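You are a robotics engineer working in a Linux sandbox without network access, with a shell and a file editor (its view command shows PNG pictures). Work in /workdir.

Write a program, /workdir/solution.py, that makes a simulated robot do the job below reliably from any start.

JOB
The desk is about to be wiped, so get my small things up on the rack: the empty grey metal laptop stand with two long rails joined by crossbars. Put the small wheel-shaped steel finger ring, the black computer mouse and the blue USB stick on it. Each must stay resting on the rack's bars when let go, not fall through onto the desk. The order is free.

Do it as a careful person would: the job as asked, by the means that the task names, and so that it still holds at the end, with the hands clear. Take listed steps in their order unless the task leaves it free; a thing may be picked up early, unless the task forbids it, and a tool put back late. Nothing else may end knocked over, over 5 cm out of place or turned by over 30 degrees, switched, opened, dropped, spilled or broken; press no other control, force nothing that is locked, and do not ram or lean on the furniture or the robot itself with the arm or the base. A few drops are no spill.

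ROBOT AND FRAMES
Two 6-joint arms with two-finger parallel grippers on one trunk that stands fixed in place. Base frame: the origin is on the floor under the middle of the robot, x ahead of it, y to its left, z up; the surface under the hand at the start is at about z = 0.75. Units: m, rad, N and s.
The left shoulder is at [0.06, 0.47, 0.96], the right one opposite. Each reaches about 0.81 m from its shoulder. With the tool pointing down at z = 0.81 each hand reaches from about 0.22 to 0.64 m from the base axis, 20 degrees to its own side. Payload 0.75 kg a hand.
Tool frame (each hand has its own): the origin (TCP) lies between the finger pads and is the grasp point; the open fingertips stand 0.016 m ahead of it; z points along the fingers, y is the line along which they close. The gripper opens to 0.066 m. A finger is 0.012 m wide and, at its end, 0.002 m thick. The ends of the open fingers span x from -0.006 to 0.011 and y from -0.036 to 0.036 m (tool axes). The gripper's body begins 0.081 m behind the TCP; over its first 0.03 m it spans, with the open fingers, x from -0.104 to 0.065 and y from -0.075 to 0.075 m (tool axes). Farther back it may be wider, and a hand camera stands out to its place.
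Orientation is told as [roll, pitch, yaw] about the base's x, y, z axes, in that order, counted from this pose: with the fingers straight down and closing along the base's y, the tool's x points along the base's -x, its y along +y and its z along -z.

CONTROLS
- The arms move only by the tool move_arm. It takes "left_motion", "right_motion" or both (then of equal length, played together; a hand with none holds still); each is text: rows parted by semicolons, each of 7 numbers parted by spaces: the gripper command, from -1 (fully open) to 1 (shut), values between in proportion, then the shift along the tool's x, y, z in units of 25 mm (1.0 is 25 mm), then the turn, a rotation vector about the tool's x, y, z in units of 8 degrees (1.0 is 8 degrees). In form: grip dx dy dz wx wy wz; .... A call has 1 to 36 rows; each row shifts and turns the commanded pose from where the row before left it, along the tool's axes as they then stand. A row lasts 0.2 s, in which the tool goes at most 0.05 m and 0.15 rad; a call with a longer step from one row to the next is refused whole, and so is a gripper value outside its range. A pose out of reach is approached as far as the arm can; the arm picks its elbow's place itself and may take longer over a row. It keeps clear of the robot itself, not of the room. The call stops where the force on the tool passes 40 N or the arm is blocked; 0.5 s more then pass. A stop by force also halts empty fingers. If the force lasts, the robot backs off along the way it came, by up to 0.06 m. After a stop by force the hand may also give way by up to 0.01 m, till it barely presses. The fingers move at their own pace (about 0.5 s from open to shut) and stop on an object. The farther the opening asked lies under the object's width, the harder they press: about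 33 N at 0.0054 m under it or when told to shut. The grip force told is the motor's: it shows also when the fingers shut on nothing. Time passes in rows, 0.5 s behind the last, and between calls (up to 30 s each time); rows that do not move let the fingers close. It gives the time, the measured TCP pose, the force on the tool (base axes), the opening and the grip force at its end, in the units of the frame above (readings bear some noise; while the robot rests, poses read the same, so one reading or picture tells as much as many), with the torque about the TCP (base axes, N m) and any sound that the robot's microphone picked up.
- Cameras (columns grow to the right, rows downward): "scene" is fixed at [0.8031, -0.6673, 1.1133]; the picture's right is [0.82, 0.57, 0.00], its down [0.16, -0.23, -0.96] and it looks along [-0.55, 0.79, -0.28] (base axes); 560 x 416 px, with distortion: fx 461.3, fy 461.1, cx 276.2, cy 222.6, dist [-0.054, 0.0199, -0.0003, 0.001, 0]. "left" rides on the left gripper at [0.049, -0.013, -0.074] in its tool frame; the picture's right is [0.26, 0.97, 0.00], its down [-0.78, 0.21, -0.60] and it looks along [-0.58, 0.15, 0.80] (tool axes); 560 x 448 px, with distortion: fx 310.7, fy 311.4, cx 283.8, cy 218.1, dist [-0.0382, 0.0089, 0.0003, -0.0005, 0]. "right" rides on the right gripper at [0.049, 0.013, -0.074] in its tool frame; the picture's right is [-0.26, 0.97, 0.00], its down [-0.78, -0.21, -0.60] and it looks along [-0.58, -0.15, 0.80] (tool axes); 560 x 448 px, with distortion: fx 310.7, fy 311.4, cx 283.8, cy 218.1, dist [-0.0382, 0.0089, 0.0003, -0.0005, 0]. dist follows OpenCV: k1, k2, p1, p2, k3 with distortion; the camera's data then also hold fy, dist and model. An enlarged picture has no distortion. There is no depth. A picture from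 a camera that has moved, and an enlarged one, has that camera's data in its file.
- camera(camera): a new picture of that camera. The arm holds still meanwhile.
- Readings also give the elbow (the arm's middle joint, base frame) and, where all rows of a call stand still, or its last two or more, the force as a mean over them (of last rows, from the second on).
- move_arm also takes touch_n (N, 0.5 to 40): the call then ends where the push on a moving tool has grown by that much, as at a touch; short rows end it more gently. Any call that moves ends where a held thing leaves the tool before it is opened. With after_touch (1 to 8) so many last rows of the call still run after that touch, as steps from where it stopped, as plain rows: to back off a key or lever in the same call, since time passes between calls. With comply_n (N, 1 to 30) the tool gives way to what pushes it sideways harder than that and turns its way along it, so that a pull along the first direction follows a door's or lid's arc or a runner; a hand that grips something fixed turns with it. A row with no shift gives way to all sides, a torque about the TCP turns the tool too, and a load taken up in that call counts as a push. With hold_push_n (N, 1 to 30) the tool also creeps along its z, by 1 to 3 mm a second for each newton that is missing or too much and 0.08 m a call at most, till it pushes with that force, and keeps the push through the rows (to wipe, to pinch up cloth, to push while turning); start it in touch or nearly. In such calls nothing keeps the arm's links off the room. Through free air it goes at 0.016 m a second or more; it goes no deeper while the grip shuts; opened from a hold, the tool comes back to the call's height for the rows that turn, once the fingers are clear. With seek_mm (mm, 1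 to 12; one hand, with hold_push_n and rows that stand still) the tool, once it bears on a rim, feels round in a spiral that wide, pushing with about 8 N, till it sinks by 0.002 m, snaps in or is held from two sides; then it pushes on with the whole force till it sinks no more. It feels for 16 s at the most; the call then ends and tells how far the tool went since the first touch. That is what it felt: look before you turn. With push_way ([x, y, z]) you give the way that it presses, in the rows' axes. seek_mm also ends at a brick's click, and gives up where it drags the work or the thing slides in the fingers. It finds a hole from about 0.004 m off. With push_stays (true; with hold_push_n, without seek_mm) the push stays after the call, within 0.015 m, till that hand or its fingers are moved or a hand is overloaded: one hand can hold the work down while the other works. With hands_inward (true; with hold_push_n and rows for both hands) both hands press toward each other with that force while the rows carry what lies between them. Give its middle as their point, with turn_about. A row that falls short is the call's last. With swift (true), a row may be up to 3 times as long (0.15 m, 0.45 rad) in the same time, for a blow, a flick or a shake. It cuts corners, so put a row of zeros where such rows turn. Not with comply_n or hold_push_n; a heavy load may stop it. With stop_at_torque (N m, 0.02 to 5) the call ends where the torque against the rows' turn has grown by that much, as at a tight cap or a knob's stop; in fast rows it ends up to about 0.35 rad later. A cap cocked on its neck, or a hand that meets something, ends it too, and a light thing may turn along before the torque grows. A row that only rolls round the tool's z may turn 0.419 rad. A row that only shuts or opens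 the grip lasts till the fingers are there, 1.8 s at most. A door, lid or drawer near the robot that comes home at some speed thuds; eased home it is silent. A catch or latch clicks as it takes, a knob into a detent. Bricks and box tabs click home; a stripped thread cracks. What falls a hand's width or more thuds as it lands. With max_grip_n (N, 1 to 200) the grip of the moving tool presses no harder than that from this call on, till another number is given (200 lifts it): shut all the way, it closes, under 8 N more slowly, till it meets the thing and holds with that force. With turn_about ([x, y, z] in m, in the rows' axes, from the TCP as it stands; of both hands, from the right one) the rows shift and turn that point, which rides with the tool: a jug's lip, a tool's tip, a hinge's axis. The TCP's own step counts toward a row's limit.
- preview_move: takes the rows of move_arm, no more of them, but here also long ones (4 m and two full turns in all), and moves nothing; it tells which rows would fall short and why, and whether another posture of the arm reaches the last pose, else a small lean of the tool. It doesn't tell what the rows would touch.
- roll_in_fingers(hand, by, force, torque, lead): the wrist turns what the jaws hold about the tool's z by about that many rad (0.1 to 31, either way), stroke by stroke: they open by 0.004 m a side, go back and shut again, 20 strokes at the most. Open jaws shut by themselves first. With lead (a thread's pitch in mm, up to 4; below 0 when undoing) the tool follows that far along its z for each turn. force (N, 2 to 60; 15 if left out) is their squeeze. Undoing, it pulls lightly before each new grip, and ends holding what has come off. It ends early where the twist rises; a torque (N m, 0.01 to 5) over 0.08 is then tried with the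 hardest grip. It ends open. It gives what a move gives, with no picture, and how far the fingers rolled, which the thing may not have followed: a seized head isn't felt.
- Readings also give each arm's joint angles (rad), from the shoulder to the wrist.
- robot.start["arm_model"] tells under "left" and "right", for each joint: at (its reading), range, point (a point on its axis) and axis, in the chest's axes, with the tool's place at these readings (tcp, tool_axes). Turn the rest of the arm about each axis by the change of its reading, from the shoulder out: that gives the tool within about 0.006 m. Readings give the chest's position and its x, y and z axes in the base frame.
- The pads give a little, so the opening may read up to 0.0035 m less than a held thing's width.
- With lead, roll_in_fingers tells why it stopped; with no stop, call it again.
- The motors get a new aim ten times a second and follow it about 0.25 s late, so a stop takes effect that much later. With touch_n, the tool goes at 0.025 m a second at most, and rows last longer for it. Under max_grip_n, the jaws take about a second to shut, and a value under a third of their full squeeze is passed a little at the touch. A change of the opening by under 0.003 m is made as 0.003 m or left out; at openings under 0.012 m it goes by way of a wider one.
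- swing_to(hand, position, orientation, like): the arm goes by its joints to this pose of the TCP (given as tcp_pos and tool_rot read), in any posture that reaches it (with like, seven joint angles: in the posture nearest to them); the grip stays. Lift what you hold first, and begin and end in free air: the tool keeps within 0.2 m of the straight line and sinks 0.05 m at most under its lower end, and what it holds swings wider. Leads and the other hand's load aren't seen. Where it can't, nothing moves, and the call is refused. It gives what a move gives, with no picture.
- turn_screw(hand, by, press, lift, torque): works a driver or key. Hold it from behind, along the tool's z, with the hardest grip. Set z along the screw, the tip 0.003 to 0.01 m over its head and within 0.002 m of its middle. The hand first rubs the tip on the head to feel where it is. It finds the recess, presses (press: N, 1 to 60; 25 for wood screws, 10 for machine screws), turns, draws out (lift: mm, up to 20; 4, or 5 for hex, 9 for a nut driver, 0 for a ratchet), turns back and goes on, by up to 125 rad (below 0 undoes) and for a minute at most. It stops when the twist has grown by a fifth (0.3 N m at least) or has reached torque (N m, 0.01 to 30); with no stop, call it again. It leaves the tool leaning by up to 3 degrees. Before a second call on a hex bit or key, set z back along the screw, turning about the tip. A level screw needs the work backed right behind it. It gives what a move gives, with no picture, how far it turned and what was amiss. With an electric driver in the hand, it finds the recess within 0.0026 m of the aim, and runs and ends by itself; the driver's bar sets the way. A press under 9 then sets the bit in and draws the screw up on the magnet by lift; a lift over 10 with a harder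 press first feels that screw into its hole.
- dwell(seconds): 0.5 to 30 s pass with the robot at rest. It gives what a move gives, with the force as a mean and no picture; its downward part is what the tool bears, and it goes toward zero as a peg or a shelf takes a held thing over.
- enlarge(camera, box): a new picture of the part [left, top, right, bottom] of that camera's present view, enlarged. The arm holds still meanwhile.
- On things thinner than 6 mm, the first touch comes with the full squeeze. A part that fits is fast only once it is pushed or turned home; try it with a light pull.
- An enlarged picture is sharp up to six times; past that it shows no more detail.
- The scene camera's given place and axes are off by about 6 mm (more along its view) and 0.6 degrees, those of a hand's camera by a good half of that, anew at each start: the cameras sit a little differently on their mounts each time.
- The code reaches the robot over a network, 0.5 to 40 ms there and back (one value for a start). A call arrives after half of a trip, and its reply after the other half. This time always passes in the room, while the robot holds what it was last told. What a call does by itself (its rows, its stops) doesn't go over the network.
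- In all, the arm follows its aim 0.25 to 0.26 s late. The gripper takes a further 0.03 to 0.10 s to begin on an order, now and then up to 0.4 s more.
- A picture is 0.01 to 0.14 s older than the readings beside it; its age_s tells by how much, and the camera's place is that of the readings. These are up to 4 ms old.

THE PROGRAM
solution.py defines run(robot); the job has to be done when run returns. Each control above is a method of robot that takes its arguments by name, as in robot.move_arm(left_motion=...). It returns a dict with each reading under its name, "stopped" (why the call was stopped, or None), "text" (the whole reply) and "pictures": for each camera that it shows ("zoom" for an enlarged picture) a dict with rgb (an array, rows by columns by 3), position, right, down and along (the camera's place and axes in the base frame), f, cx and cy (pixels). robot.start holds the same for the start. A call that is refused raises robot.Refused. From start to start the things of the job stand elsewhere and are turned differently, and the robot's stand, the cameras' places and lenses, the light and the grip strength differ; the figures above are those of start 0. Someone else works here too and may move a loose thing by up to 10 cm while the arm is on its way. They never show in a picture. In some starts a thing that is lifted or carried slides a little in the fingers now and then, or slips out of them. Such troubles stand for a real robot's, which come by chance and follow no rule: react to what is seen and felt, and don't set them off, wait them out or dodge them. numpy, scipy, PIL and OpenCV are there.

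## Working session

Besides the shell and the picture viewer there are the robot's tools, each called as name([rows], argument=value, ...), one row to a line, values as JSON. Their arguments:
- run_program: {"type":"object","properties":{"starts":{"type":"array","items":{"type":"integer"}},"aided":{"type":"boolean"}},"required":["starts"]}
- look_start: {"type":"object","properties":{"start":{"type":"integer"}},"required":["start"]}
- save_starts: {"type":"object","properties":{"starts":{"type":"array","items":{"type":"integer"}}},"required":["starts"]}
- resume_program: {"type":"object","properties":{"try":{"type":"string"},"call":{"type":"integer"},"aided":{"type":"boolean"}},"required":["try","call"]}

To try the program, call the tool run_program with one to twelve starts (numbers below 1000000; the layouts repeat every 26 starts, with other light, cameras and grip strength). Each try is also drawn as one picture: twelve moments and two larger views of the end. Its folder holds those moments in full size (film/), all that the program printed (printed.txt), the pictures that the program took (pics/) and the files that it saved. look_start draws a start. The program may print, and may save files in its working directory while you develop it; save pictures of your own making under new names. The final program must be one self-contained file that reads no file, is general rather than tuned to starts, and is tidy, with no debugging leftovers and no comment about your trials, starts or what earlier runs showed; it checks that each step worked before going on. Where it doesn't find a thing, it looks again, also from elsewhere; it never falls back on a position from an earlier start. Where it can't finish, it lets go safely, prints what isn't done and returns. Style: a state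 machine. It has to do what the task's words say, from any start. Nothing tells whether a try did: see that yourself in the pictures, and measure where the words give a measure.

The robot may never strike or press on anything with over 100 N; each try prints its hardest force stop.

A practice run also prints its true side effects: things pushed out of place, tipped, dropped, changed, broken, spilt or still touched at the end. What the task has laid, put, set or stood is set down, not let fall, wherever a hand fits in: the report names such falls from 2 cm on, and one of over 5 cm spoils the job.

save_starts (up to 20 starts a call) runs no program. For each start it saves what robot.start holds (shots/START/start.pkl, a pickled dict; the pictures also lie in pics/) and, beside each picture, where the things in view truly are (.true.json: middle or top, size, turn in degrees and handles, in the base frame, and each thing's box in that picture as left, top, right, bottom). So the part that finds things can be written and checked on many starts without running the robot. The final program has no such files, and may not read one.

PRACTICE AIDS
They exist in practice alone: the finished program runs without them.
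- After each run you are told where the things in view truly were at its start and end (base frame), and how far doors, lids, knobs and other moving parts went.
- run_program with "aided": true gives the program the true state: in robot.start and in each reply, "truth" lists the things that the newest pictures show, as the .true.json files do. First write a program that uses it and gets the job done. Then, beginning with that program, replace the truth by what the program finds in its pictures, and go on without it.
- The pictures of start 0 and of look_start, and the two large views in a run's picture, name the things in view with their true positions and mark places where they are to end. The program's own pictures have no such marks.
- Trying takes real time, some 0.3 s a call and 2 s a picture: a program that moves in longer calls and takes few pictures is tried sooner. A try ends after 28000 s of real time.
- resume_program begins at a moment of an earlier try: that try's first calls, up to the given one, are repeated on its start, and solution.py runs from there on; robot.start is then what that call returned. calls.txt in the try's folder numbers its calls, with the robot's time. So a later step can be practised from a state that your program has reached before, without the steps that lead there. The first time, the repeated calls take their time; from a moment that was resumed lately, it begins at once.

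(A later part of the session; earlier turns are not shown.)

run_program(starts=[2,7,9,21], aided=true)

```text
start 2: the program ran to its end; ended at 136 s after 86 calls; force stops 0; side effects: none; picture: runs/008_start2/film.png
truly, at the start (base frame, m): steel finger ring middle [0.406, 0.233, 0.754], turned 134.0 degrees; laptop stand middle [0.423, 0.094, 0.766], turned -84.0 degrees; computer mouse middle [0.68, 0.282, 0.772], turned 92.0 degrees; usb stick middle [0.386, -0.233, 0.754], turned 87.0 degrees; grey felt coaster middle [0.53, -0.12, 0.752], turned -90.0 degrees; forward-arrow key middle [0.61, 0.353, 0.778], slid to -0.0 (shut 0.0, open 0.004); down-arrow key middle [0.61, 0.375, 0.778], slid to -0.0 (shut 0.0, open 0.004); back-arrow key middle [0.61, 0.394, 0.778], slid to -0.0 (shut 0.0, open 0.004); page-down key middle [0.629, 0.353, 0.78], slid to -0.0 (shut 0.0, open 0.004); second control key middle [0.61, 0.413, 0.778], slid to -0.0 (shut 0.0, open 0.004); up-arrow key middle [0.629, 0.375, 0.78], slid to -0.0 (shut 0.0, open 0.004); function key middle [0.61, 0.432, 0.778], slid to -0.0 (shut 0.0, open 0.004); second shift key middle [0.629, 0.402, 0.78], slid to -0.0 (shut 0.0, open 0.004); page-up key middle [0.648, 0.353, 0.781], slid to -0.0 (shut 0.0, open 0.004); wooden wrist rest middle [0.543, 0.5, 0.762], turned -90.0 degrees; second mouse button middle [0.648, 0.295, 0.775], slid to -0.0 (shut 0.0, open 0.001)
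truly, at the end (base frame, m): steel finger ring middle [0.406, 0.233, 0.754], turned 134.0 degrees; laptop stand middle [0.423, 0.094, 0.766], turned -84.0 degrees; computer mouse middle [0.68, 0.282, 0.772], turned 92.0 degrees; usb stick middle [0.386, -0.233, 0.754], turned 87.0 degrees; grey felt coaster middle [0.53, -0.12, 0.752], turned -90.0 degrees; wooden wrist rest middle [0.543, 0.5, 0.762], turned -90.0 degrees; down-arrow key middle [0.61, 0.375, 0.778], slid to -0.0 (shut 0.0, open 0.004); back-arrow key middle [0.61, 0.394, 0.778], slid to -0.0 (shut 0.0, open 0.004); forward-arrow key middle [0.61, 0.353, 0.778], slid to -0.0 (shut 0.0, open 0.004); second control key middle [0.61, 0.413, 0.778], slid to -0.0 (shut 0.0, open 0.004); function key middle [0.61, 0.432, 0.778], slid to -0.0 (shut 0.0, open 0.004); second alt key middle [0.61, 0.452, 0.778], slid to -0.0 (shut 0.0, open 0.004); up-arrow key middle [0.629, 0.375, 0.78], slid to -0.0 (shut 0.0, open 0.004); second shift key middle [0.629, 0.402, 0.78], slid to -0.0 (shut 0.0, open 0.004); page-down key middle [0.629, 0.353, 0.78], slid to -0.0 (shut 0.0, open 0.004); slash key middle [0.629, 0.428, 0.78], slid to -0.0 (shut 0.0, open 0.004)
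truly, parts that move: forward-arrow key slides from 0 (shut) to 4 (open) mm: -0 at the start, -0 to -0 on the way, -0 at the end; down-arrow key slides from 0 (shut) to 4 (open) mm: -0 at the start, -0 to -0 on the way, -0 at the end; back-arrow key slides from 0 (shut) to 4 (open) mm: -0 at the start, -0 to -0 on the way, -0 at the end; page-down key slides from 0 (shut) to 4 (open) mm: -0 at the start, -0 to -0 on the way, -0 at the end; second control key slides from 0 (shut) to 4 (open) mm: -0 at the start, -0 to -0 on the way, -0 at the end; up-arrow key slides from 0 (shut) to 4 (open) mm: -0 at the start, -0 to -0 on the way, -0 at the end; function key slides from 0 (shut) to 4 (open) mm: -0 at the start, -0 to -0 on the way, -0 at the end; second shift key slides from 0 (shut) to 4 (open) mm: -0 at the start, -0 to -0 on the way, -0 at the end
[1329, 2737] [1964, 3639] 74.89883184432983
[-0.56 -0.04  0.28  1.5  -0.17  2.97] [-1.8 -2.6 -7.8] [ 0.02  0.03 -0.02]
[-0.58 -0.24  0.42  1.92 -0.76 -0.9 ] [ 0.3 -6.  -3.7] [ 0.23 -0.26  0.03]

start 7: the program ran to its end; ended at 137 s after 85 calls; force stops 0; side effects: none; picture: runs/008_start7/film.png
truly, at the start (base frame, m): steel finger ring middle [0.293, 0.17, 0.754], turned 132.0 degrees; laptop stand middle [0.431, -0.02, 0.766], turned -90.0 degrees; computer mouse middle [0.681, 0.149, 0.772], turned -73.0 degrees; usb stick middle [0.401, -0.293, 0.754], turned -89.0 degrees; forward-arrow key middle [0.61, 0.253, 0.778], slid to -0.0 (shut 0.0, open 0.004); down-arrow key middle [0.61, 0.275, 0.778], slid to -0.0 (shut 0.0, open 0.004); back-arrow key middle [0.61, 0.294, 0.778], slid to -0.0 (shut 0.0, open 0.004); page-down key middle [0.629, 0.253, 0.78], slid to -0.0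 (shut 0.0, open 0.004); second control key middle [0.61, 0.313, 0.778], slid to -0.0 (shut 0.0, open 0.004); up-arrow key middle [0.629, 0.275, 0.78], slid to -0.0 (shut 0.0, open 0.004); earbud case lid middle [0.598, 0.026, 0.774], turned to -0.0 degrees (shut 0.0, open 105.0); function key middle [0.61, 0.332, 0.778], slid to -0.0 (shut 0.0, open 0.004); second shift key middle [0.629, 0.302, 0.78], slid to -0.0 (shut 0.0, open 0.004); page-up key middle [0.648, 0.253, 0.781], slid to -0.0 (shut 0.0, open 0.004); earbud case middle [0.598, 0.026, 0.761], turned -85.0 degrees; wooden wrist rest middle [0.543, 0.4, 0.762], turned -90.0 degrees
truly, at the end (base frame, m): steel finger ring middle [0.293, 0.17, 0.754], turned 132.0 degrees; laptop stand middle [0.431, -0.02, 0.766], turned -90.0 degrees; computer mouse middle [0.681, 0.149, 0.772], turned -73.0 degrees; usb stick middle [0.401, -0.293, 0.754], turned -89.0 degrees; grey felt coaster middle [0.53, -0.22, 0.752], turned -90.0 degrees; wooden wrist rest middle [0.543, 0.4, 0.762], turned -90.0 degrees; phone charging plug middle [0.463, 0.591, 0.753], turned -98.0 degrees; earbud case lid middle [0.598, 0.026, 0.774], turned to -0.0 degrees (shut 0.0, open 105.0); earbud case middle [0.598, 0.026, 0.761], turned -85.0 degrees; space bar middle [0.61, 0.421, 0.778], slid to -0.0 (shut 0.0, open 0.004); down-arrow key middle [0.61, 0.275, 0.778], slid to -0.0 (shut 0.0, open 0.004); m key middle [0.629, 0.385, 0.78], slid to -0.0 (shut 0.0, open 0.004); comma key middle [0.629, 0.366, 0.78], slid to -0.0 (shut 0.0, open 0.004); n key middle [0.629, 0.404, 0.78], slid to -0.0 (shut 0.0, open 0.004); b key middle [0.629, 0.423, 0.78], slid to -0.0 (shut 0.0, open 0.004); forward-arrow key middle [0.61, 0.253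, 0.778], slid to -0.0 (shut 0.0, open 0.004)
truly, parts that move: forward-arrow key slides from 0 (shut) to 4 (open) mm: -0 at the start, -0 to -0 on the way, -0 at the end; down-arrow key slides from 0 (shut) to 4 (open) mm: -0 at the start, -0 to -0 on the way, -0 at the end; back-arrow key slides from 0 (shut) to 4 (open) mm: -0 at the start, -0 to -0 on the way, -0 at the end; page-down key slides from 0 (shut) to 4 (open) mm: -0 at the start, -0 to -0 on the way, -0 at the end; second control key slides from 0 (shut) to 4 (open) mm: -0 at the start, -0 to -0 on the way, -0 at the end; up-arrow key slides from 0 (shut) to 4 (open) mm: -0 at the start, -0 to -0 on the way, -0 at the end; earbud case lid turns from 0 (shut) to 105 (open) degrees: -0 at the start, -0 to -0 on the way, -0 at the end; function key slides from 0 (shut) to 4 (open) mm: -0 at the start, -0 to -0 on the way, -0 at the end
[1870, 1765] [2623, 2659] 72.22975993156433
[ 0.7   0.11 -0.02 -2.63 -0.91 -0.02] [5.2 2.1 0.9] [-0.48 -0.16 -0.03]
[-0.66 -0.36 -0.03  2.9  -1.14 -4.56] [-7.2 -2.3  3.9] [-0.15  0.39 -0.08]

start 9: the program ran to its end; ended at 136 s after 85 calls; force stops 0; side effects: none; picture: runs/008_start9/film.png
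truly, at the start (base frame, m): steel finger ring middle [0.336, 0.05, 0.754], turned 19.0 degrees; laptop stand middle [0.425, -0.111, 0.766], turned -89.0 degrees; computer mouse middle [0.657, 0.129, 0.772], turned 88.0 degrees; usb stick middle [0.31, -0.293, 0.754], turned 78.0 degrees; grey felt coaster middle [0.53, -0.27, 0.752], turned -90.0 degrees; main mouse button middle [0.623, 0.116, 0.775], slid to -0.0 (shut 0.0, open 0.001); forward-arrow key middle [0.61, 0.203, 0.778], slid to -0.0 (shut 0.0, open 0.004); mouse wheel middle [0.626, 0.13, 0.775], turned to -0.0 degrees (shut 0.0, open 360.0); second mouse button middle [0.625, 0.144, 0.775], slid to -0.0 (shut 0.0, open 0.001); earbud case lid middle [0.598, -0.024, 0.774], turned to -0.0 degrees (shut 0.0, open 105.0); down-arrow key middle [0.61, 0.225, 0.778], slid to -0.0 (shut 0.0, open 0.004); mouse forward button middle [0.63, 0.106, 0.77], slid to -0.0 (shut 0.0, open 0.001); earbud case middle [0.598, -0.024, 0.761], turned -85.0 degrees; back-arrow key middle [0.61, 0.244, 0.778], slid to -0.0 (shut 0.0, open 0.004); page-down key middle [0.629, 0.203, 0.78], slid to -0.0 (shut 0.0, open 0.004); up-arrow key middle [0.629, 0.225, 0.78], slid to -0.0 (shut 0.0, open 0.004)
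truly, at the end (base frame, m): steel finger ring middle [0.336, 0.05, 0.754], turned 19.0 degrees; laptop stand middle [0.425, -0.111, 0.766], turned -89.0 degrees; computer mouse middle [0.657, 0.129, 0.772], turned 88.0 degrees; usb stick middle [0.31, -0.293, 0.754], turned 78.0 degrees; grey felt coaster middle [0.53, -0.27, 0.752], turned -90.0 degrees; phone charging plug middle [0.464, 0.541, 0.753], turned -98.0 degrees; wooden wrist rest middle [0.544, 0.35, 0.762], turned -90.0 degrees; space bar middle [0.61, 0.37, 0.778], slid to -0.0 (shut 0.0, open 0.004); alt key middle [0.61, 0.442, 0.778], slid to -0.0 (shut 0.0, open 0.004); second alt key middle [0.61, 0.301, 0.778], slid to -0.0 (shut 0.0, open 0.004); menu key middle [0.61, 0.466, 0.778], slid to -0.0 (shut 0.0, open 0.004); function key middle [0.61, 0.282, 0.778], slid to -0.0 (shut 0.0, open 0.004); earbud case lid middle [0.598, -0.024, 0.774], turned to -0.0 degrees (shut 0.0, open 105.0); b key middle [0.629, 0.373, 0.78], slid to -0.0 (shut 0.0, open 0.004); n key middle [0.629, 0.354, 0.78], slid to -0.0 (shut 0.0, open 0.004); earbud case middle [0.598, -0.024, 0.761], turned -85.0 degrees
truly, parts that move: main mouse button slides from 0 (shut) to 1 (open) mm: -0 at the start, -0 to -0 on the way, -0 at the end; forward-arrow key slides from 0 (shut) to 4 (open) mm: -0 at the start, -0 to -0 on the way, -0 at the end; mouse wheel turns from 0 (shut) to 360 (open) degrees: -0 at the start, -0 to -0 on the way, -0 at the end; second mouse button slides from 0 (shut) to 1 (open) mm: -0 at the start, -0 to -0 on the way, -0 at the end; earbud case lid turns from 0 (shut) to 105 (open) degrees: -0 at the start, -0 to -0 on the way, -0 at the end; down-arrow key slides from 0 (shut) to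 4 (open) mm: -0 at the start, -0 to -0 on the way, -0 at the end; mouse forward button slides from 0 (shut) to 1 (open) mm: -0 at the start, -0 to -0 on the way, -0 at the end; back-arrow key slides from 0 (shut) to 4 (open) mm: -0 at the start, -0 to -0 on the way, -0 at the end
[845, 2400] [1362, 3585] 70.68474864959717
[ 0.   -0.06  0.55  0.5   0.07 -1.14] [-8.1  3.2 -4.5] [-0.37  0.36  0.01]
[-1.55 -0.31  0.34  4.2   1.94 -4.33] [0.5 0.1 1.9] [-0.27  0.23 -0.07]

start 21: the program ran to its end; ended at 137 s after 89 calls; force stops 0; side effects: none; picture: runs/008_start21/film.png
truly, at the start (base frame, m): steel finger ring middle [0.456, 0.234, 0.754], turned 19.0 degrees; laptop stand middle [0.481, -0.02, 0.766], turned -90.0 degrees; computer mouse middle [0.706, 0.185, 0.772], turned -96.0 degrees; usb stick middle [0.376, -0.176, 0.754], turned 29.0 degrees; forward-arrow key middle [0.66, 0.253, 0.778], slid to -0.0 (shut 0.0, open 0.004); down-arrow key middle [0.66, 0.275, 0.778], slid to -0.0 (shut 0.0, open 0.004); back-arrow key middle [0.66, 0.294, 0.778], slid to -0.0 (shut 0.0, open 0.004); second control key middle [0.66, 0.313, 0.778], slid to -0.0 (shut 0.0, open 0.004); page-down key middle [0.679, 0.253, 0.78], slid to -0.0 (shut 0.0, open 0.004); wooden wrist rest middle [0.594, 0.4, 0.762], turned -90.0 degrees; up-arrow key middle [0.679, 0.275, 0.78], slid to -0.0 (shut 0.0, open 0.004); function key middle [0.66, 0.332, 0.778], slid to -0.0 (shut 0.0, open 0.004); second shift key middle [0.679, 0.301, 0.78], slid to -0.0 (shut 0.0, open 0.004); second alt key middle [0.66, 0.351, 0.778], slid to -0.0 (shut 0.0, open 0.004); page-up key middle [0.698, 0.253, 0.781], slid to -0.0 (shut 0.0, open 0.004); slash key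 middle [0.679, 0.328, 0.78], slid to -0.0 (shut 0.0, open 0.004)
truly, at the end (base frame, m): steel finger ring middle [0.456, 0.234, 0.754], turned 19.0 degrees; laptop stand middle [0.481, -0.02, 0.766], turned -90.0 degrees; computer mouse middle [0.706, 0.185, 0.772], turned -96.0 degrees; usb stick middle [0.376, -0.176, 0.754], turned 29.0 degrees; grey felt coaster middle [0.58, -0.22, 0.752], turned -90.0 degrees; earbud case lid middle [0.648, 0.026, 0.774], turned to -0.0 degrees (shut 0.0, open 105.0); earbud case middle [0.648, 0.026, 0.761], turned -85.0 degrees; wooden wrist rest middle [0.594, 0.4, 0.762], turned -90.0 degrees; pink eraser middle [0.743, -0.019, 0.759], turned -80.0 degrees; second alt key middle [0.66, 0.351, 0.778], slid to -0.0 (shut 0.0, open 0.004); space bar middle [0.66, 0.42, 0.778], slid to -0.0 (shut 0.0, open 0.004); function key middle [0.66, 0.332, 0.778], slid to -0.0 (shut 0.0, open 0.004); second control key middle [0.66, 0.313, 0.778], slid to -0.0 (shut 0.0, open 0.004); back-arrow key middle [0.66, 0.294, 0.778], slid to -0.0 (shut 0.0, open 0.004); down-arrow key middle [0.66, 0.275, 0.778], slid to -0.0 (shut 0.0, open 0.004); m key middle [0.679, 0.385, 0.78], slid to -0.0 (shut 0.0, open 0.004)
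truly, parts that move: forward-arrow key slides from 0 (shut) to 4 (open) mm: -0 at the start, -0 to -0 on the way, -0 at the end; down-arrow key slides from 0 (shut) to 4 (open) mm: -0 at the start, -0 to -0 on the way, -0 at the end; back-arrow key slides from 0 (shut) to 4 (open) mm: -0 at the start, -0 to -0 on the way, -0 at the end; second control key slides from 0 (shut) to 4 (open) mm: -0 at the start, -0 to -0 on the way, -0 at the end; page-down key slides from 0 (shut) to 4 (open) mm: -0 at the start, -0 to -0 on the way, -0 at the end; up-arrow key slides from 0 (shut) to 4 (open) mm: -0 at the start, -0 to -0 on the way, -0 at the end; function key slides from 0 (shut) to 4 (open) mm: -0 at the start, -0 to -0 on the way, -0 at the end; second shift key slides from 0 (shut) to 4 (open) mm: -0 at the start, -0 to -0 on the way, -0 at the end
[1419, 1057] [2021, 1619] 69.96697974205017
[ 0.3  -0.01 -0.03 -1.41 -0.08 -2.72] [ 1.1 -3.4  2.1] [-0.04 -0.43  0.07]
[ 1.39  0.13 -0.42 -3.25 -0.58  0.73] [-2.1 -0.9  4.5] [ 0.02 -0.09  0.01]
```

```bash
cd /workdir; ls -la . src runs; wc -l src/*.py *.py
```

```text
.:
total 40524
drwxr-xr-x  8 agent agent     4096 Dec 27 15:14 .
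drwxr-xr-x 22 root  root      4096 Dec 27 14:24 ..
-rw-r--r--  1 agent agent      741 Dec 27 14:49 an1.py
-rw-r--r--  1 agent agent     2792 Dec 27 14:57 an2.py
-rw-r--r--  1 agent agent     1470 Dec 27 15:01 an3.py
-rw-r--r--  1 agent agent     1067 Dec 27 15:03 an4.py
-rw-r--r--  1 agent agent     4774 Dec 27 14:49 ba.py
-rw-r--r--  1 agent agent     1420 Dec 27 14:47 base.py
-rw-r--r--  1 agent agent      514 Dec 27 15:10 dev.py
-rw-r--r--  1 agent agent      732 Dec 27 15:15 explore1.py
-rw-r--r--  1 agent agent     1296 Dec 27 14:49 kin.py
-rw-r--r--  1 agent agent      506 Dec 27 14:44 mont.py
-rw-r--r--  1 agent agent      871 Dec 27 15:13 mouse_marks.pkl
-rw-r--r--  1 agent agent     2051 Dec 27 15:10 off.py
drwxr-xr-x  2 agent agent     4096 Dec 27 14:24 pics
-rw-r--r--  1 agent agent     3324 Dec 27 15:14 plan_survey.py
drwxr-xr-x 12 agent agent     4096 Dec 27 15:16 runs
drwxr-xr-x 32 agent agent     4096 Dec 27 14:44 shots
-rw-r--r--  1 agent agent    32295 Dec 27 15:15 solution.py
drwxr-xr-x  2 agent agent     4096 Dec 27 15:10 src
drwxr-xr-x  3 agent agent     4096 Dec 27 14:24 start0
-rw-r--r--  1 agent agent      817 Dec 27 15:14 t.py
drwxr-xr-x  2 agent agent     4096 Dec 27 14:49 v
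-rw-r--r--  1 agent agent 41365840 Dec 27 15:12 vox.pkl

runs:
total 48
drwxr-xr-x 12 agent agent 4096 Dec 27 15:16 .
drwxr-xr-x  8 agent agent 4096 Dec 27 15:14 ..
drwxr-xr-x  3 agent agent 4096 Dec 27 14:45 003_start19
drwxr-xr-x  4 agent agent 4096 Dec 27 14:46 004_start19
drwxr-xr-x  4 agent agent 4096 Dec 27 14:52 005_start19
drwxr-xr-x  4 agent agent 4096 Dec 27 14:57 005_start3
drwxr-xr-x  4 agent agent 4096 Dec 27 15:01 006_start14
drwxr-xr-x  4 agent agent 4096 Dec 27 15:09 007_start19
drwxr-xr-x  4 agent agent 4096 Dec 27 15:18 008_start2
drwxr-xr-x  4 agent agent 4096 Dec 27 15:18 008_start21
drwxr-xr-x  4 agent agent 4096 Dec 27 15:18 008_start7
drwxr-xr-x  4 agent agent 4096 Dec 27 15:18 008_start9

src:
total 48
drwxr-xr-x 2 agent agent 4096 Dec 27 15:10 .
drwxr-xr-x 8 agent agent 4096 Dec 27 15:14 ..
-rw-r--r-- 1 agent agent 8517 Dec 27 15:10 10_geometry.py
-rw-r--r-- 1 agent agent 6630 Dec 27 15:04 20_arm.py
-rw-r--r-- 1 agent agent 8255 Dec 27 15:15 30_calib.py
-rw-r--r-- 1 agent agent 6304 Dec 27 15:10 40_outline.py
  196 src/10_geometry.py
  142 src/20_arm.py
  153 src/30_calib.py
  132 src/40_outline.py
   16 an1.py
   53 an2.py
   29 an3.py
   22 an4.py
   84 ba.py
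   32 base.py
   14 dev.py
   15 explore1.py
   32 kin.py
   12 mont.py
   39 off.py
   53 plan_survey.py
  677 solution.py
   17 t.py
 1718 total
```

```bash
cd /workdir; cat src/10_geometry.py src/20_arm.py
```

```text
import itertools
from dataclasses import dataclass

import cv2
import numpy as np
from scipy import ndimage
from scipy.optimize import least_squares
from scipy.spatial.distance import cdist
from scipy.spatial.transform import Rotation

DESK_Z = 0.75
TIP_AHEAD = 0.016
FULL_OPENING = 0.066
SIDES = {"left": 1.0, "right": -1.0}
UP = np.array([0.0, 0.0, 1.0])
FINGERS_DOWN = np.diag([-1.0, 1.0, -1.0])


class Trouble(Exception):
    """A step did not work out; the text says how."""


# ---------------------------------------------------------------- geometry

def turn(vector):
    return Rotation.from_rotvec(vector).as_matrix()


def turn_between(a, b):
    """Rotation vector, in base axes, that takes orientation a to b."""
    return Rotation.from_matrix(b @ a.T).as_rotvec()


def about_z(angle):
    return turn([0.0, 0.0, angle])


def heading(angle):
    return np.array([np.cos(angle), np.sin(angle), 0.0])


def wrap(angle, period=2 * np.pi):
    return (angle + period / 2) % period - period / 2


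def hand_axes(yaw, lean=0.0, bank=0.0):
    """Fingers down, leaning ahead by lean and to the hand's left by bank."""
    return about_z(yaw) @ turn([bank, 0, 0]) @ turn([0, -lean, 0]) @ FINGERS_DOWN


class Chain:
    """Kinematics of one arm, in its joint readings."""

    MOVING = [0, 1, 3, 4, 5, 6]

    def __init__(self, start, side):
        model = start["arm_model"][side]
        origin = np.array(start["chest position"])
        chest = np.array(start["chest axes"]).T
        self.zero = np.array(model["at"])[self.MOVING]
        self.limits = np.array(model["range"])[self.MOVING]
        self.points = np.array(model["point"])[self.MOVING] @ chest.T + origin
        axes = np.array(model["axis"])[self.MOVING] @ chest.T
        self.axes = axes / np.linalg.norm(axes, axis=1, keepdims=True)
        self.skews = np.cross(np.eye(3), self.axes[:, None, :])
        self.tcp = chest @ model["tcp"] + origin
        self.tool = Rotation.from_matrix(chest @ np.array(model["tool_axes"]).T).as_matrix()
        self.shoulder = self.points[1]
        self.hand_length = float(np.linalg.norm(self.tcp - self.points[4]))

    def frames(self, q):
        """Tool place and axes, and each joint's axis and point."""
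        rot, shift = np.eye(3), np.zeros(3)
        axes, points = [], []
        for axis, point, skew, angle in zip(self.axes, self.points, self.skews, q - self.zero):
            axes.append(rot @ axis)
            points.append(rot @ point + shift)
            step = np.eye(3) + np.sin(angle) * skew + (1 - np.cos(angle)) * skew @ skew
            shift = shift + rot @ (point - step @ point)
            rot = rot @ step
        return rot @ self.tcp + shift, rot @ self.tool, np.array(axes), np.array(points)

    def pose(self, q):
        return self.frames(q)[:2]

    def stretch(self, place, axes):
        """Distance from the shoulder to the wrist at this tool pose."""
        return float(np.linalg.norm(place - self.hand_length * axes[:, 2] - self.shoulder))

    def solve(self, place, axes, q):
        """Joint angles near q for a tool pose, or None."""
        q = np.array(q, float)
        for _ in range(60):
            at, rot, joint_axes, points = self.frames(q)
            error = np.r_[place - at, turn_between(rot, axes)]
            if np.abs(error).max() < 1e-5:
                return q
            jac = np.vstack([np.cross(joint_axes, at - points).T, joint_axes.T])
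            step = np.linalg.solve(jac.T @ jac + 1e-6 * np.eye(6), jac.T @ error)
            q += step * min(1.0, 0.25 / np.abs(step).max())
        return None


# ---------------------------------------------------------------- pictures

class View:
    """A hand camera's picture, placed by the arm's present calibration."""

    def __init__(self, picture, arm):
        self.arm, self.q, self.opening = arm, arm.q.copy(), arm.opening
        self.rgb = np.asarray(picture["rgb"], np.uint8)
        self.height, self.width = self.rgb.shape[:2]
        self.grey = np.log(self.rgb.mean(2, dtype=np.float32) + 8)
        self.smooth = cv2.GaussianBlur(self.grey, (0, 0), 0.8)
        self.focal = np.array([picture["f"], picture.get("fy", picture["f"])], float)
        self.centre = np.array([picture["cx"], picture["cy"]], float)
        self.dist = np.array(picture.get("dist", np.zeros(5)), float)
        told = np.array([picture["right"], picture["down"], picture["along"]]).T
        place, axes = arm.chain.pose(self.q)
        self.mount_axes = axes.T @ Rotation.from_matrix(told).as_matrix()
        self.mount_place = axes.T @ (np.array(picture["position"]) - place)
        self.refresh()

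    def refresh(self):
        self.place, self.axes = self.pose_with(self.arm.errors)
        self.tool_place, self.tool_axes = self.arm.chain.pose(self.q + self.arm.errors[:6])
        self.clear = self.clear_of_fingers(0.002 if self.arm.errors.any() else 0.006)

    def pose_with(self, errors):
        """Camera pose, given joint offsets (6), mount shift (3) and mount turn (3)."""
        place, axes = self.arm.chain.pose(self.q + errors[:6])
        return (place + axes @ (self.mount_place + errors[6:9]),
                axes @ turn(errors[9:12]) @ self.mount_axes)

    def project(self, points):
        """Pixels of base frame points; far outside the picture for points out of view."""
        local = (np.asarray(points, float) - self.place) @ self.axes
        depth = np.maximum(local[..., 2], 1e-3)
        x, y = np.clip(local[..., 0] / depth, -3, 3), np.clip(local[..., 1] / depth, -3, 3)
        k1, k2, p1, p2, _ = self.dist
        r2 = x * x + y * y
        gain = 1 + r2 * (k1 + k2 * r2)
        bent = np.stack([x * gain + 2 * p1 * x * y + p2 * (r2 + 2 * x * x),
                         y * gain + p1 * (r2 + 2 * y * y) + 2 * p2 * x * y], -1)
        return np.where(local[..., 2:] > 1e-3, bent * self.focal + self.centre, -1e4)

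    def slopes(self, pixels):
        """Undistorted camera coordinates at unit depth."""
        lens = np.array([[self.focal[0], 0, self.centre[0]], [0, self.focal[1], self.centre[1]], [0, 0, 1]])
        flat = np.asarray(pixels, float).reshape(-1, 1, 2)
        return cv2.undistortPoints(flat, lens, self.dist).reshape(-1, 2)

    def rays(self, pixels):
        slopes = self.slopes(pixels)
        rays = np.c_[slopes, np.ones(len(slopes))] @ self.axes.T
        return rays / np.linalg.norm(rays, axis=1, keepdims=True)

    def on_plane(self, pixels, z):
        rays = self.rays(pixels)
        return self.place + rays * ((z - self.place[2]) / np.minimum(rays[:, 2:], -1e-3))

    def sample(self, image, points):
        """An image's values at a grid of base frame points."""
        pixels = self.project(points).astype(np.float32)
        return cv2.remap(image, pixels[..., 0], pixels[..., 1], cv2.INTER_LINEAR)

    def shows(self, points):
        """Which base frame points lie in the picture and clear of the fingers."""
        column, row = np.moveaxis(np.round(self.project(points)).astype(int), -1, 0)
        inside = (column > 1) & (column < self.width - 2) & (row > 1) & (row < self.height - 2)
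        return inside & self.clear[np.where(inside, row, 0), np.where(inside, column, 0)]

    def clear_of_fingers(self, margin):
        """Pixels that the hand's own fingers do not cover."""
        mask = np.ones((self.height, self.width), np.uint8)
        for sign in (-1, 1):
            outline = (FINGER_HULL + [0, self.opening / 2, 0]) * [1, sign, 1]
            outline = (outline[:, None] + margin * CUBE).reshape(-1, 3)
            local = (outline @ self.tool_axes.T + self.tool_place - self.place) @ self.axes
            pixels = local[:, :2] / np.maximum(local[:, 2:], 0.004) * self.focal + self.centre
            cv2.fillConvexPoly(mask, cv2.convexHull(np.round(pixels).astype(np.int32)), 0)
        return mask > 0


def level_grid(low, high, z, step):
    """Points of a level plane; rows run along x, columns along y."""
    x, y = np.meshgrid(np.arange(low[0], high[0], step), np.arange(low[1], high[1], step), indexing="ij")
    return np.stack([x, y, np.full_like(x, z)], -1)


CUBE = np.array(list(itertools.product((-1.0, 1.0), repeat=3)))
# Corners of one finger in tool axes, y counted outward from its pad.
FINGER_HULL = np.array([
    [-0.006, 0.0, 0.016], [0.006, 0.0, 0.016], [-0.006, 0.003, 0.016], [0.006, 0.003, 0.016],
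    [-0.018, 0.0, -0.06], [0.018, 0.0, -0.06], [-0.018, 0.04, -0.06], [0.018, 0.04, -0.06],
    [-0.012, 0.03, -0.03], [0.018, 0.03, -0.03]])


# ---------------------------------------------------------------- the arms

class Arm:
    """Moves one hand to true poses, allowing for joint offsets and joint friction."""

    MAX_STRETCH = 0.592
    ROW_SHIFT, ROW_TURN, ROW_TIME = 0.025, np.radians(8), 0.2

    def __init__(self, robot, side):
        self.robot, self.side, self.sign = robot, side, SIDES[side]
        self.chain = Chain(robot.start, side)
        self.errors = np.zeros(12)
        self.grip = -1.0
        self.read(robot.start)
        self.aim = self.chain.pose(self.q)
        self.slack = np.zeros(6)

    def read(self, reply):
        angles = np.array(reply[self.side + "_joint angles"])[Chain.MOVING]
        axes = Rotation.from_euler("xyz", reply[self.side + "_tool_rot"]).as_matrix() @ FINGERS_DOWN
        finer = self.chain.solve(np.array(reply[self.side + "_tcp_pos"]), axes, angles)
        self.q = finer if finer is not None and np.abs(finer - angles).max() < 0.02 else angles
        self.opening = reply[self.side + "_opening"]
        self.squeeze = reply[self.side + "_finger_force"]

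    @property
    def pose(self):
        return self.chain.pose(self.q + self.errors[:6])

    def joints_for(self, place, axes, near=None):
        """Joint readings for a true tool pose, or None where it is out of reach."""
        if self.chain.stretch(place, axes) > self.MAX_STRETCH:
            return None
        offsets = self.errors[:6]
        q = self.chain.solve(place, axes, (self.q if near is None else near) + offsets)
        if q is None:
            return None
        q = q - offsets
        low, high = self.chain.limits.T
        return q if np.all((q > low + 0.06) & (q < high - 0.06)) and q[2] > 0.3 else None

    def lead(self, q, slack):
        """How far the aim must lie from q, with each joint pulled by slack (-1 to 1) of its friction."""
        wrist = self.chain.frames(q)[3][4]
        reach = np.hypot(*(wrist - self.chain.shoulder)[:2])
        friction = np.array([0.003, 0.004 + 0.033 * reach, 0.0065, 0.003, 0.004, 0.003])
        sag = np.array([0.0, 0.052 * (reach - 0.31), 0.0, 0.0, 0.0, 0.0])
        return friction * slack - sag, friction

    def path_to(self, place, axes, speed):
        """Joint readings, row by row, along a straight line."""
        here, now = self.pose
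        spin = turn_between(now, axes)
        count = int(np.ceil(max(np.linalg.norm(place - here) / (speed * self.ROW_TIME),
                                np.linalg.norm(spin) / 0.09, 1)))
        path, q = [], self.q
        for share in np.arange(1, count + 1) / count:
            at, rot = here + share * (place - here), turn(share * spin) @ now
            if share < 1:
                at = self.within_reach(at, rot)
            q = self.joints_for(at, rot, q)
            if q is None:
                raise Trouble(f"the {self.side} hand cannot reach {np.round(place, 3)}")
            path.append(q)
        return path

    def within_reach(self, place, axes, spare=0.002):
        """The place, drawn in level toward the shoulder as far as needed."""
        inward = (self.chain.shoulder - place) * [1, 1, 0]
        inward /= np.linalg.norm(inward)
        for _ in range(4):
            place = place + inward * max(0.0, self.chain.stretch(place, axes) + spare - self.MAX_STRETCH)
        return place

    def row_to(self, place, axes):
        """Rows that take the aim to a pose."""
        shift, spin = place - self.aim[0], turn_between(self.aim[1], axes)
        count = int(np.ceil(max(np.linalg.norm(shift) / 0.045, np.linalg.norm(spin) / 0.14, 1)))
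        rows = []
        for _ in range(count):
            at, rot = self.aim
            rows.append(np.r_[self.grip, rot.T @ shift / count / self.ROW_SHIFT,
                              rot.T @ spin / count / self.ROW_TURN])
            self.aim = at + shift / count, turn(spin / count) @ rot
        return rows

    def send(self, rows, **options):
        """Plays rows; gives the reason for a stop, or None."""
        for first in range(0, len(rows), 36):
            text = ";".join(" ".join(f"{value:.6f}" for value in row) for row in rows[first:first + 36])
            reply = self.robot.move_arm(**{self.side + "_motion": text}, **options)
            self.read(reply)
            if reply["stopped"]:
                self.aim, self.slack = self.chain.pose(self.q), np.zeros(6)
                return reply["stopped"]
        return None

    def move(self, place, axes, speed=0.12):
        """One straight move; gives the reason for a stop, or None."""
        q, slack = self.q, self.slack
        aimed = self.chain.solve(*self.aim, q)
        bias = np.zeros(6) if aimed is None else np.clip(aimed - q - self.lead(q, slack)[0], -0.03, 0.03)
        rows, anchor = [], q
        for q in self.path_to(np.asarray(place, float), axes, speed):
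            moving = np.abs(q - anchor) > 0.0007
            slack, anchor = np.where(moving, np.sign(q - anchor), slack), np.where(moving, q, anchor)
            rows += self.row_to(*self.chain.pose(q + self.lead(q, slack)[0] + bias))
        stopped = self.send(rows + self.row_to(*self.aim))
        if not stopped:
            self.slack = slack
        return stopped

    def settle(self, place, axes, tolerance=0.001, speed=0.05, tries=4):
        """Moves until the hand is within tolerance of the pose; gives the distance left."""
        for _ in range(tries):
            stopped = self.move(place, axes, speed)
            left = float(np.linalg.norm(self.pose[0] - place))
            if stopped or left < tolerance:
                break
        return left

    def set_opening(self, opening, **options):
        self.grip = float(np.clip(1 - 2 * opening / FULL_OPENING, -1, 1))
        return self.send(self.row_to(*self.aim) * 3, **options)

    def look(self):
        self.read(self.robot.dwell(seconds=0.5))
        return View(self.robot.camera(camera=self.side)["pictures"][self.side], self)

    def zoom(self, view, points):
        """An enlarged picture of the present view around base frame points, or None."""
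        pixels = view.project(points)
        size = np.array([view.width, view.height])
        low, high = np.maximum(pixels.min(0), 0), np.minimum(pixels.max(0), size)
        if np.any(high - low < 8):
            return None
        half = size * np.clip(((high - low) / size).max(), 1 / 5, 1.0) / 2
        middle = np.clip((low + high) / 2, half, size - half)
        box = [int(round(value)) for value in (*(middle - half), *(middle + half))]
        return View(self.robot.enlarge(camera=self.side, box=box)["pictures"]["zoom"], self)
```

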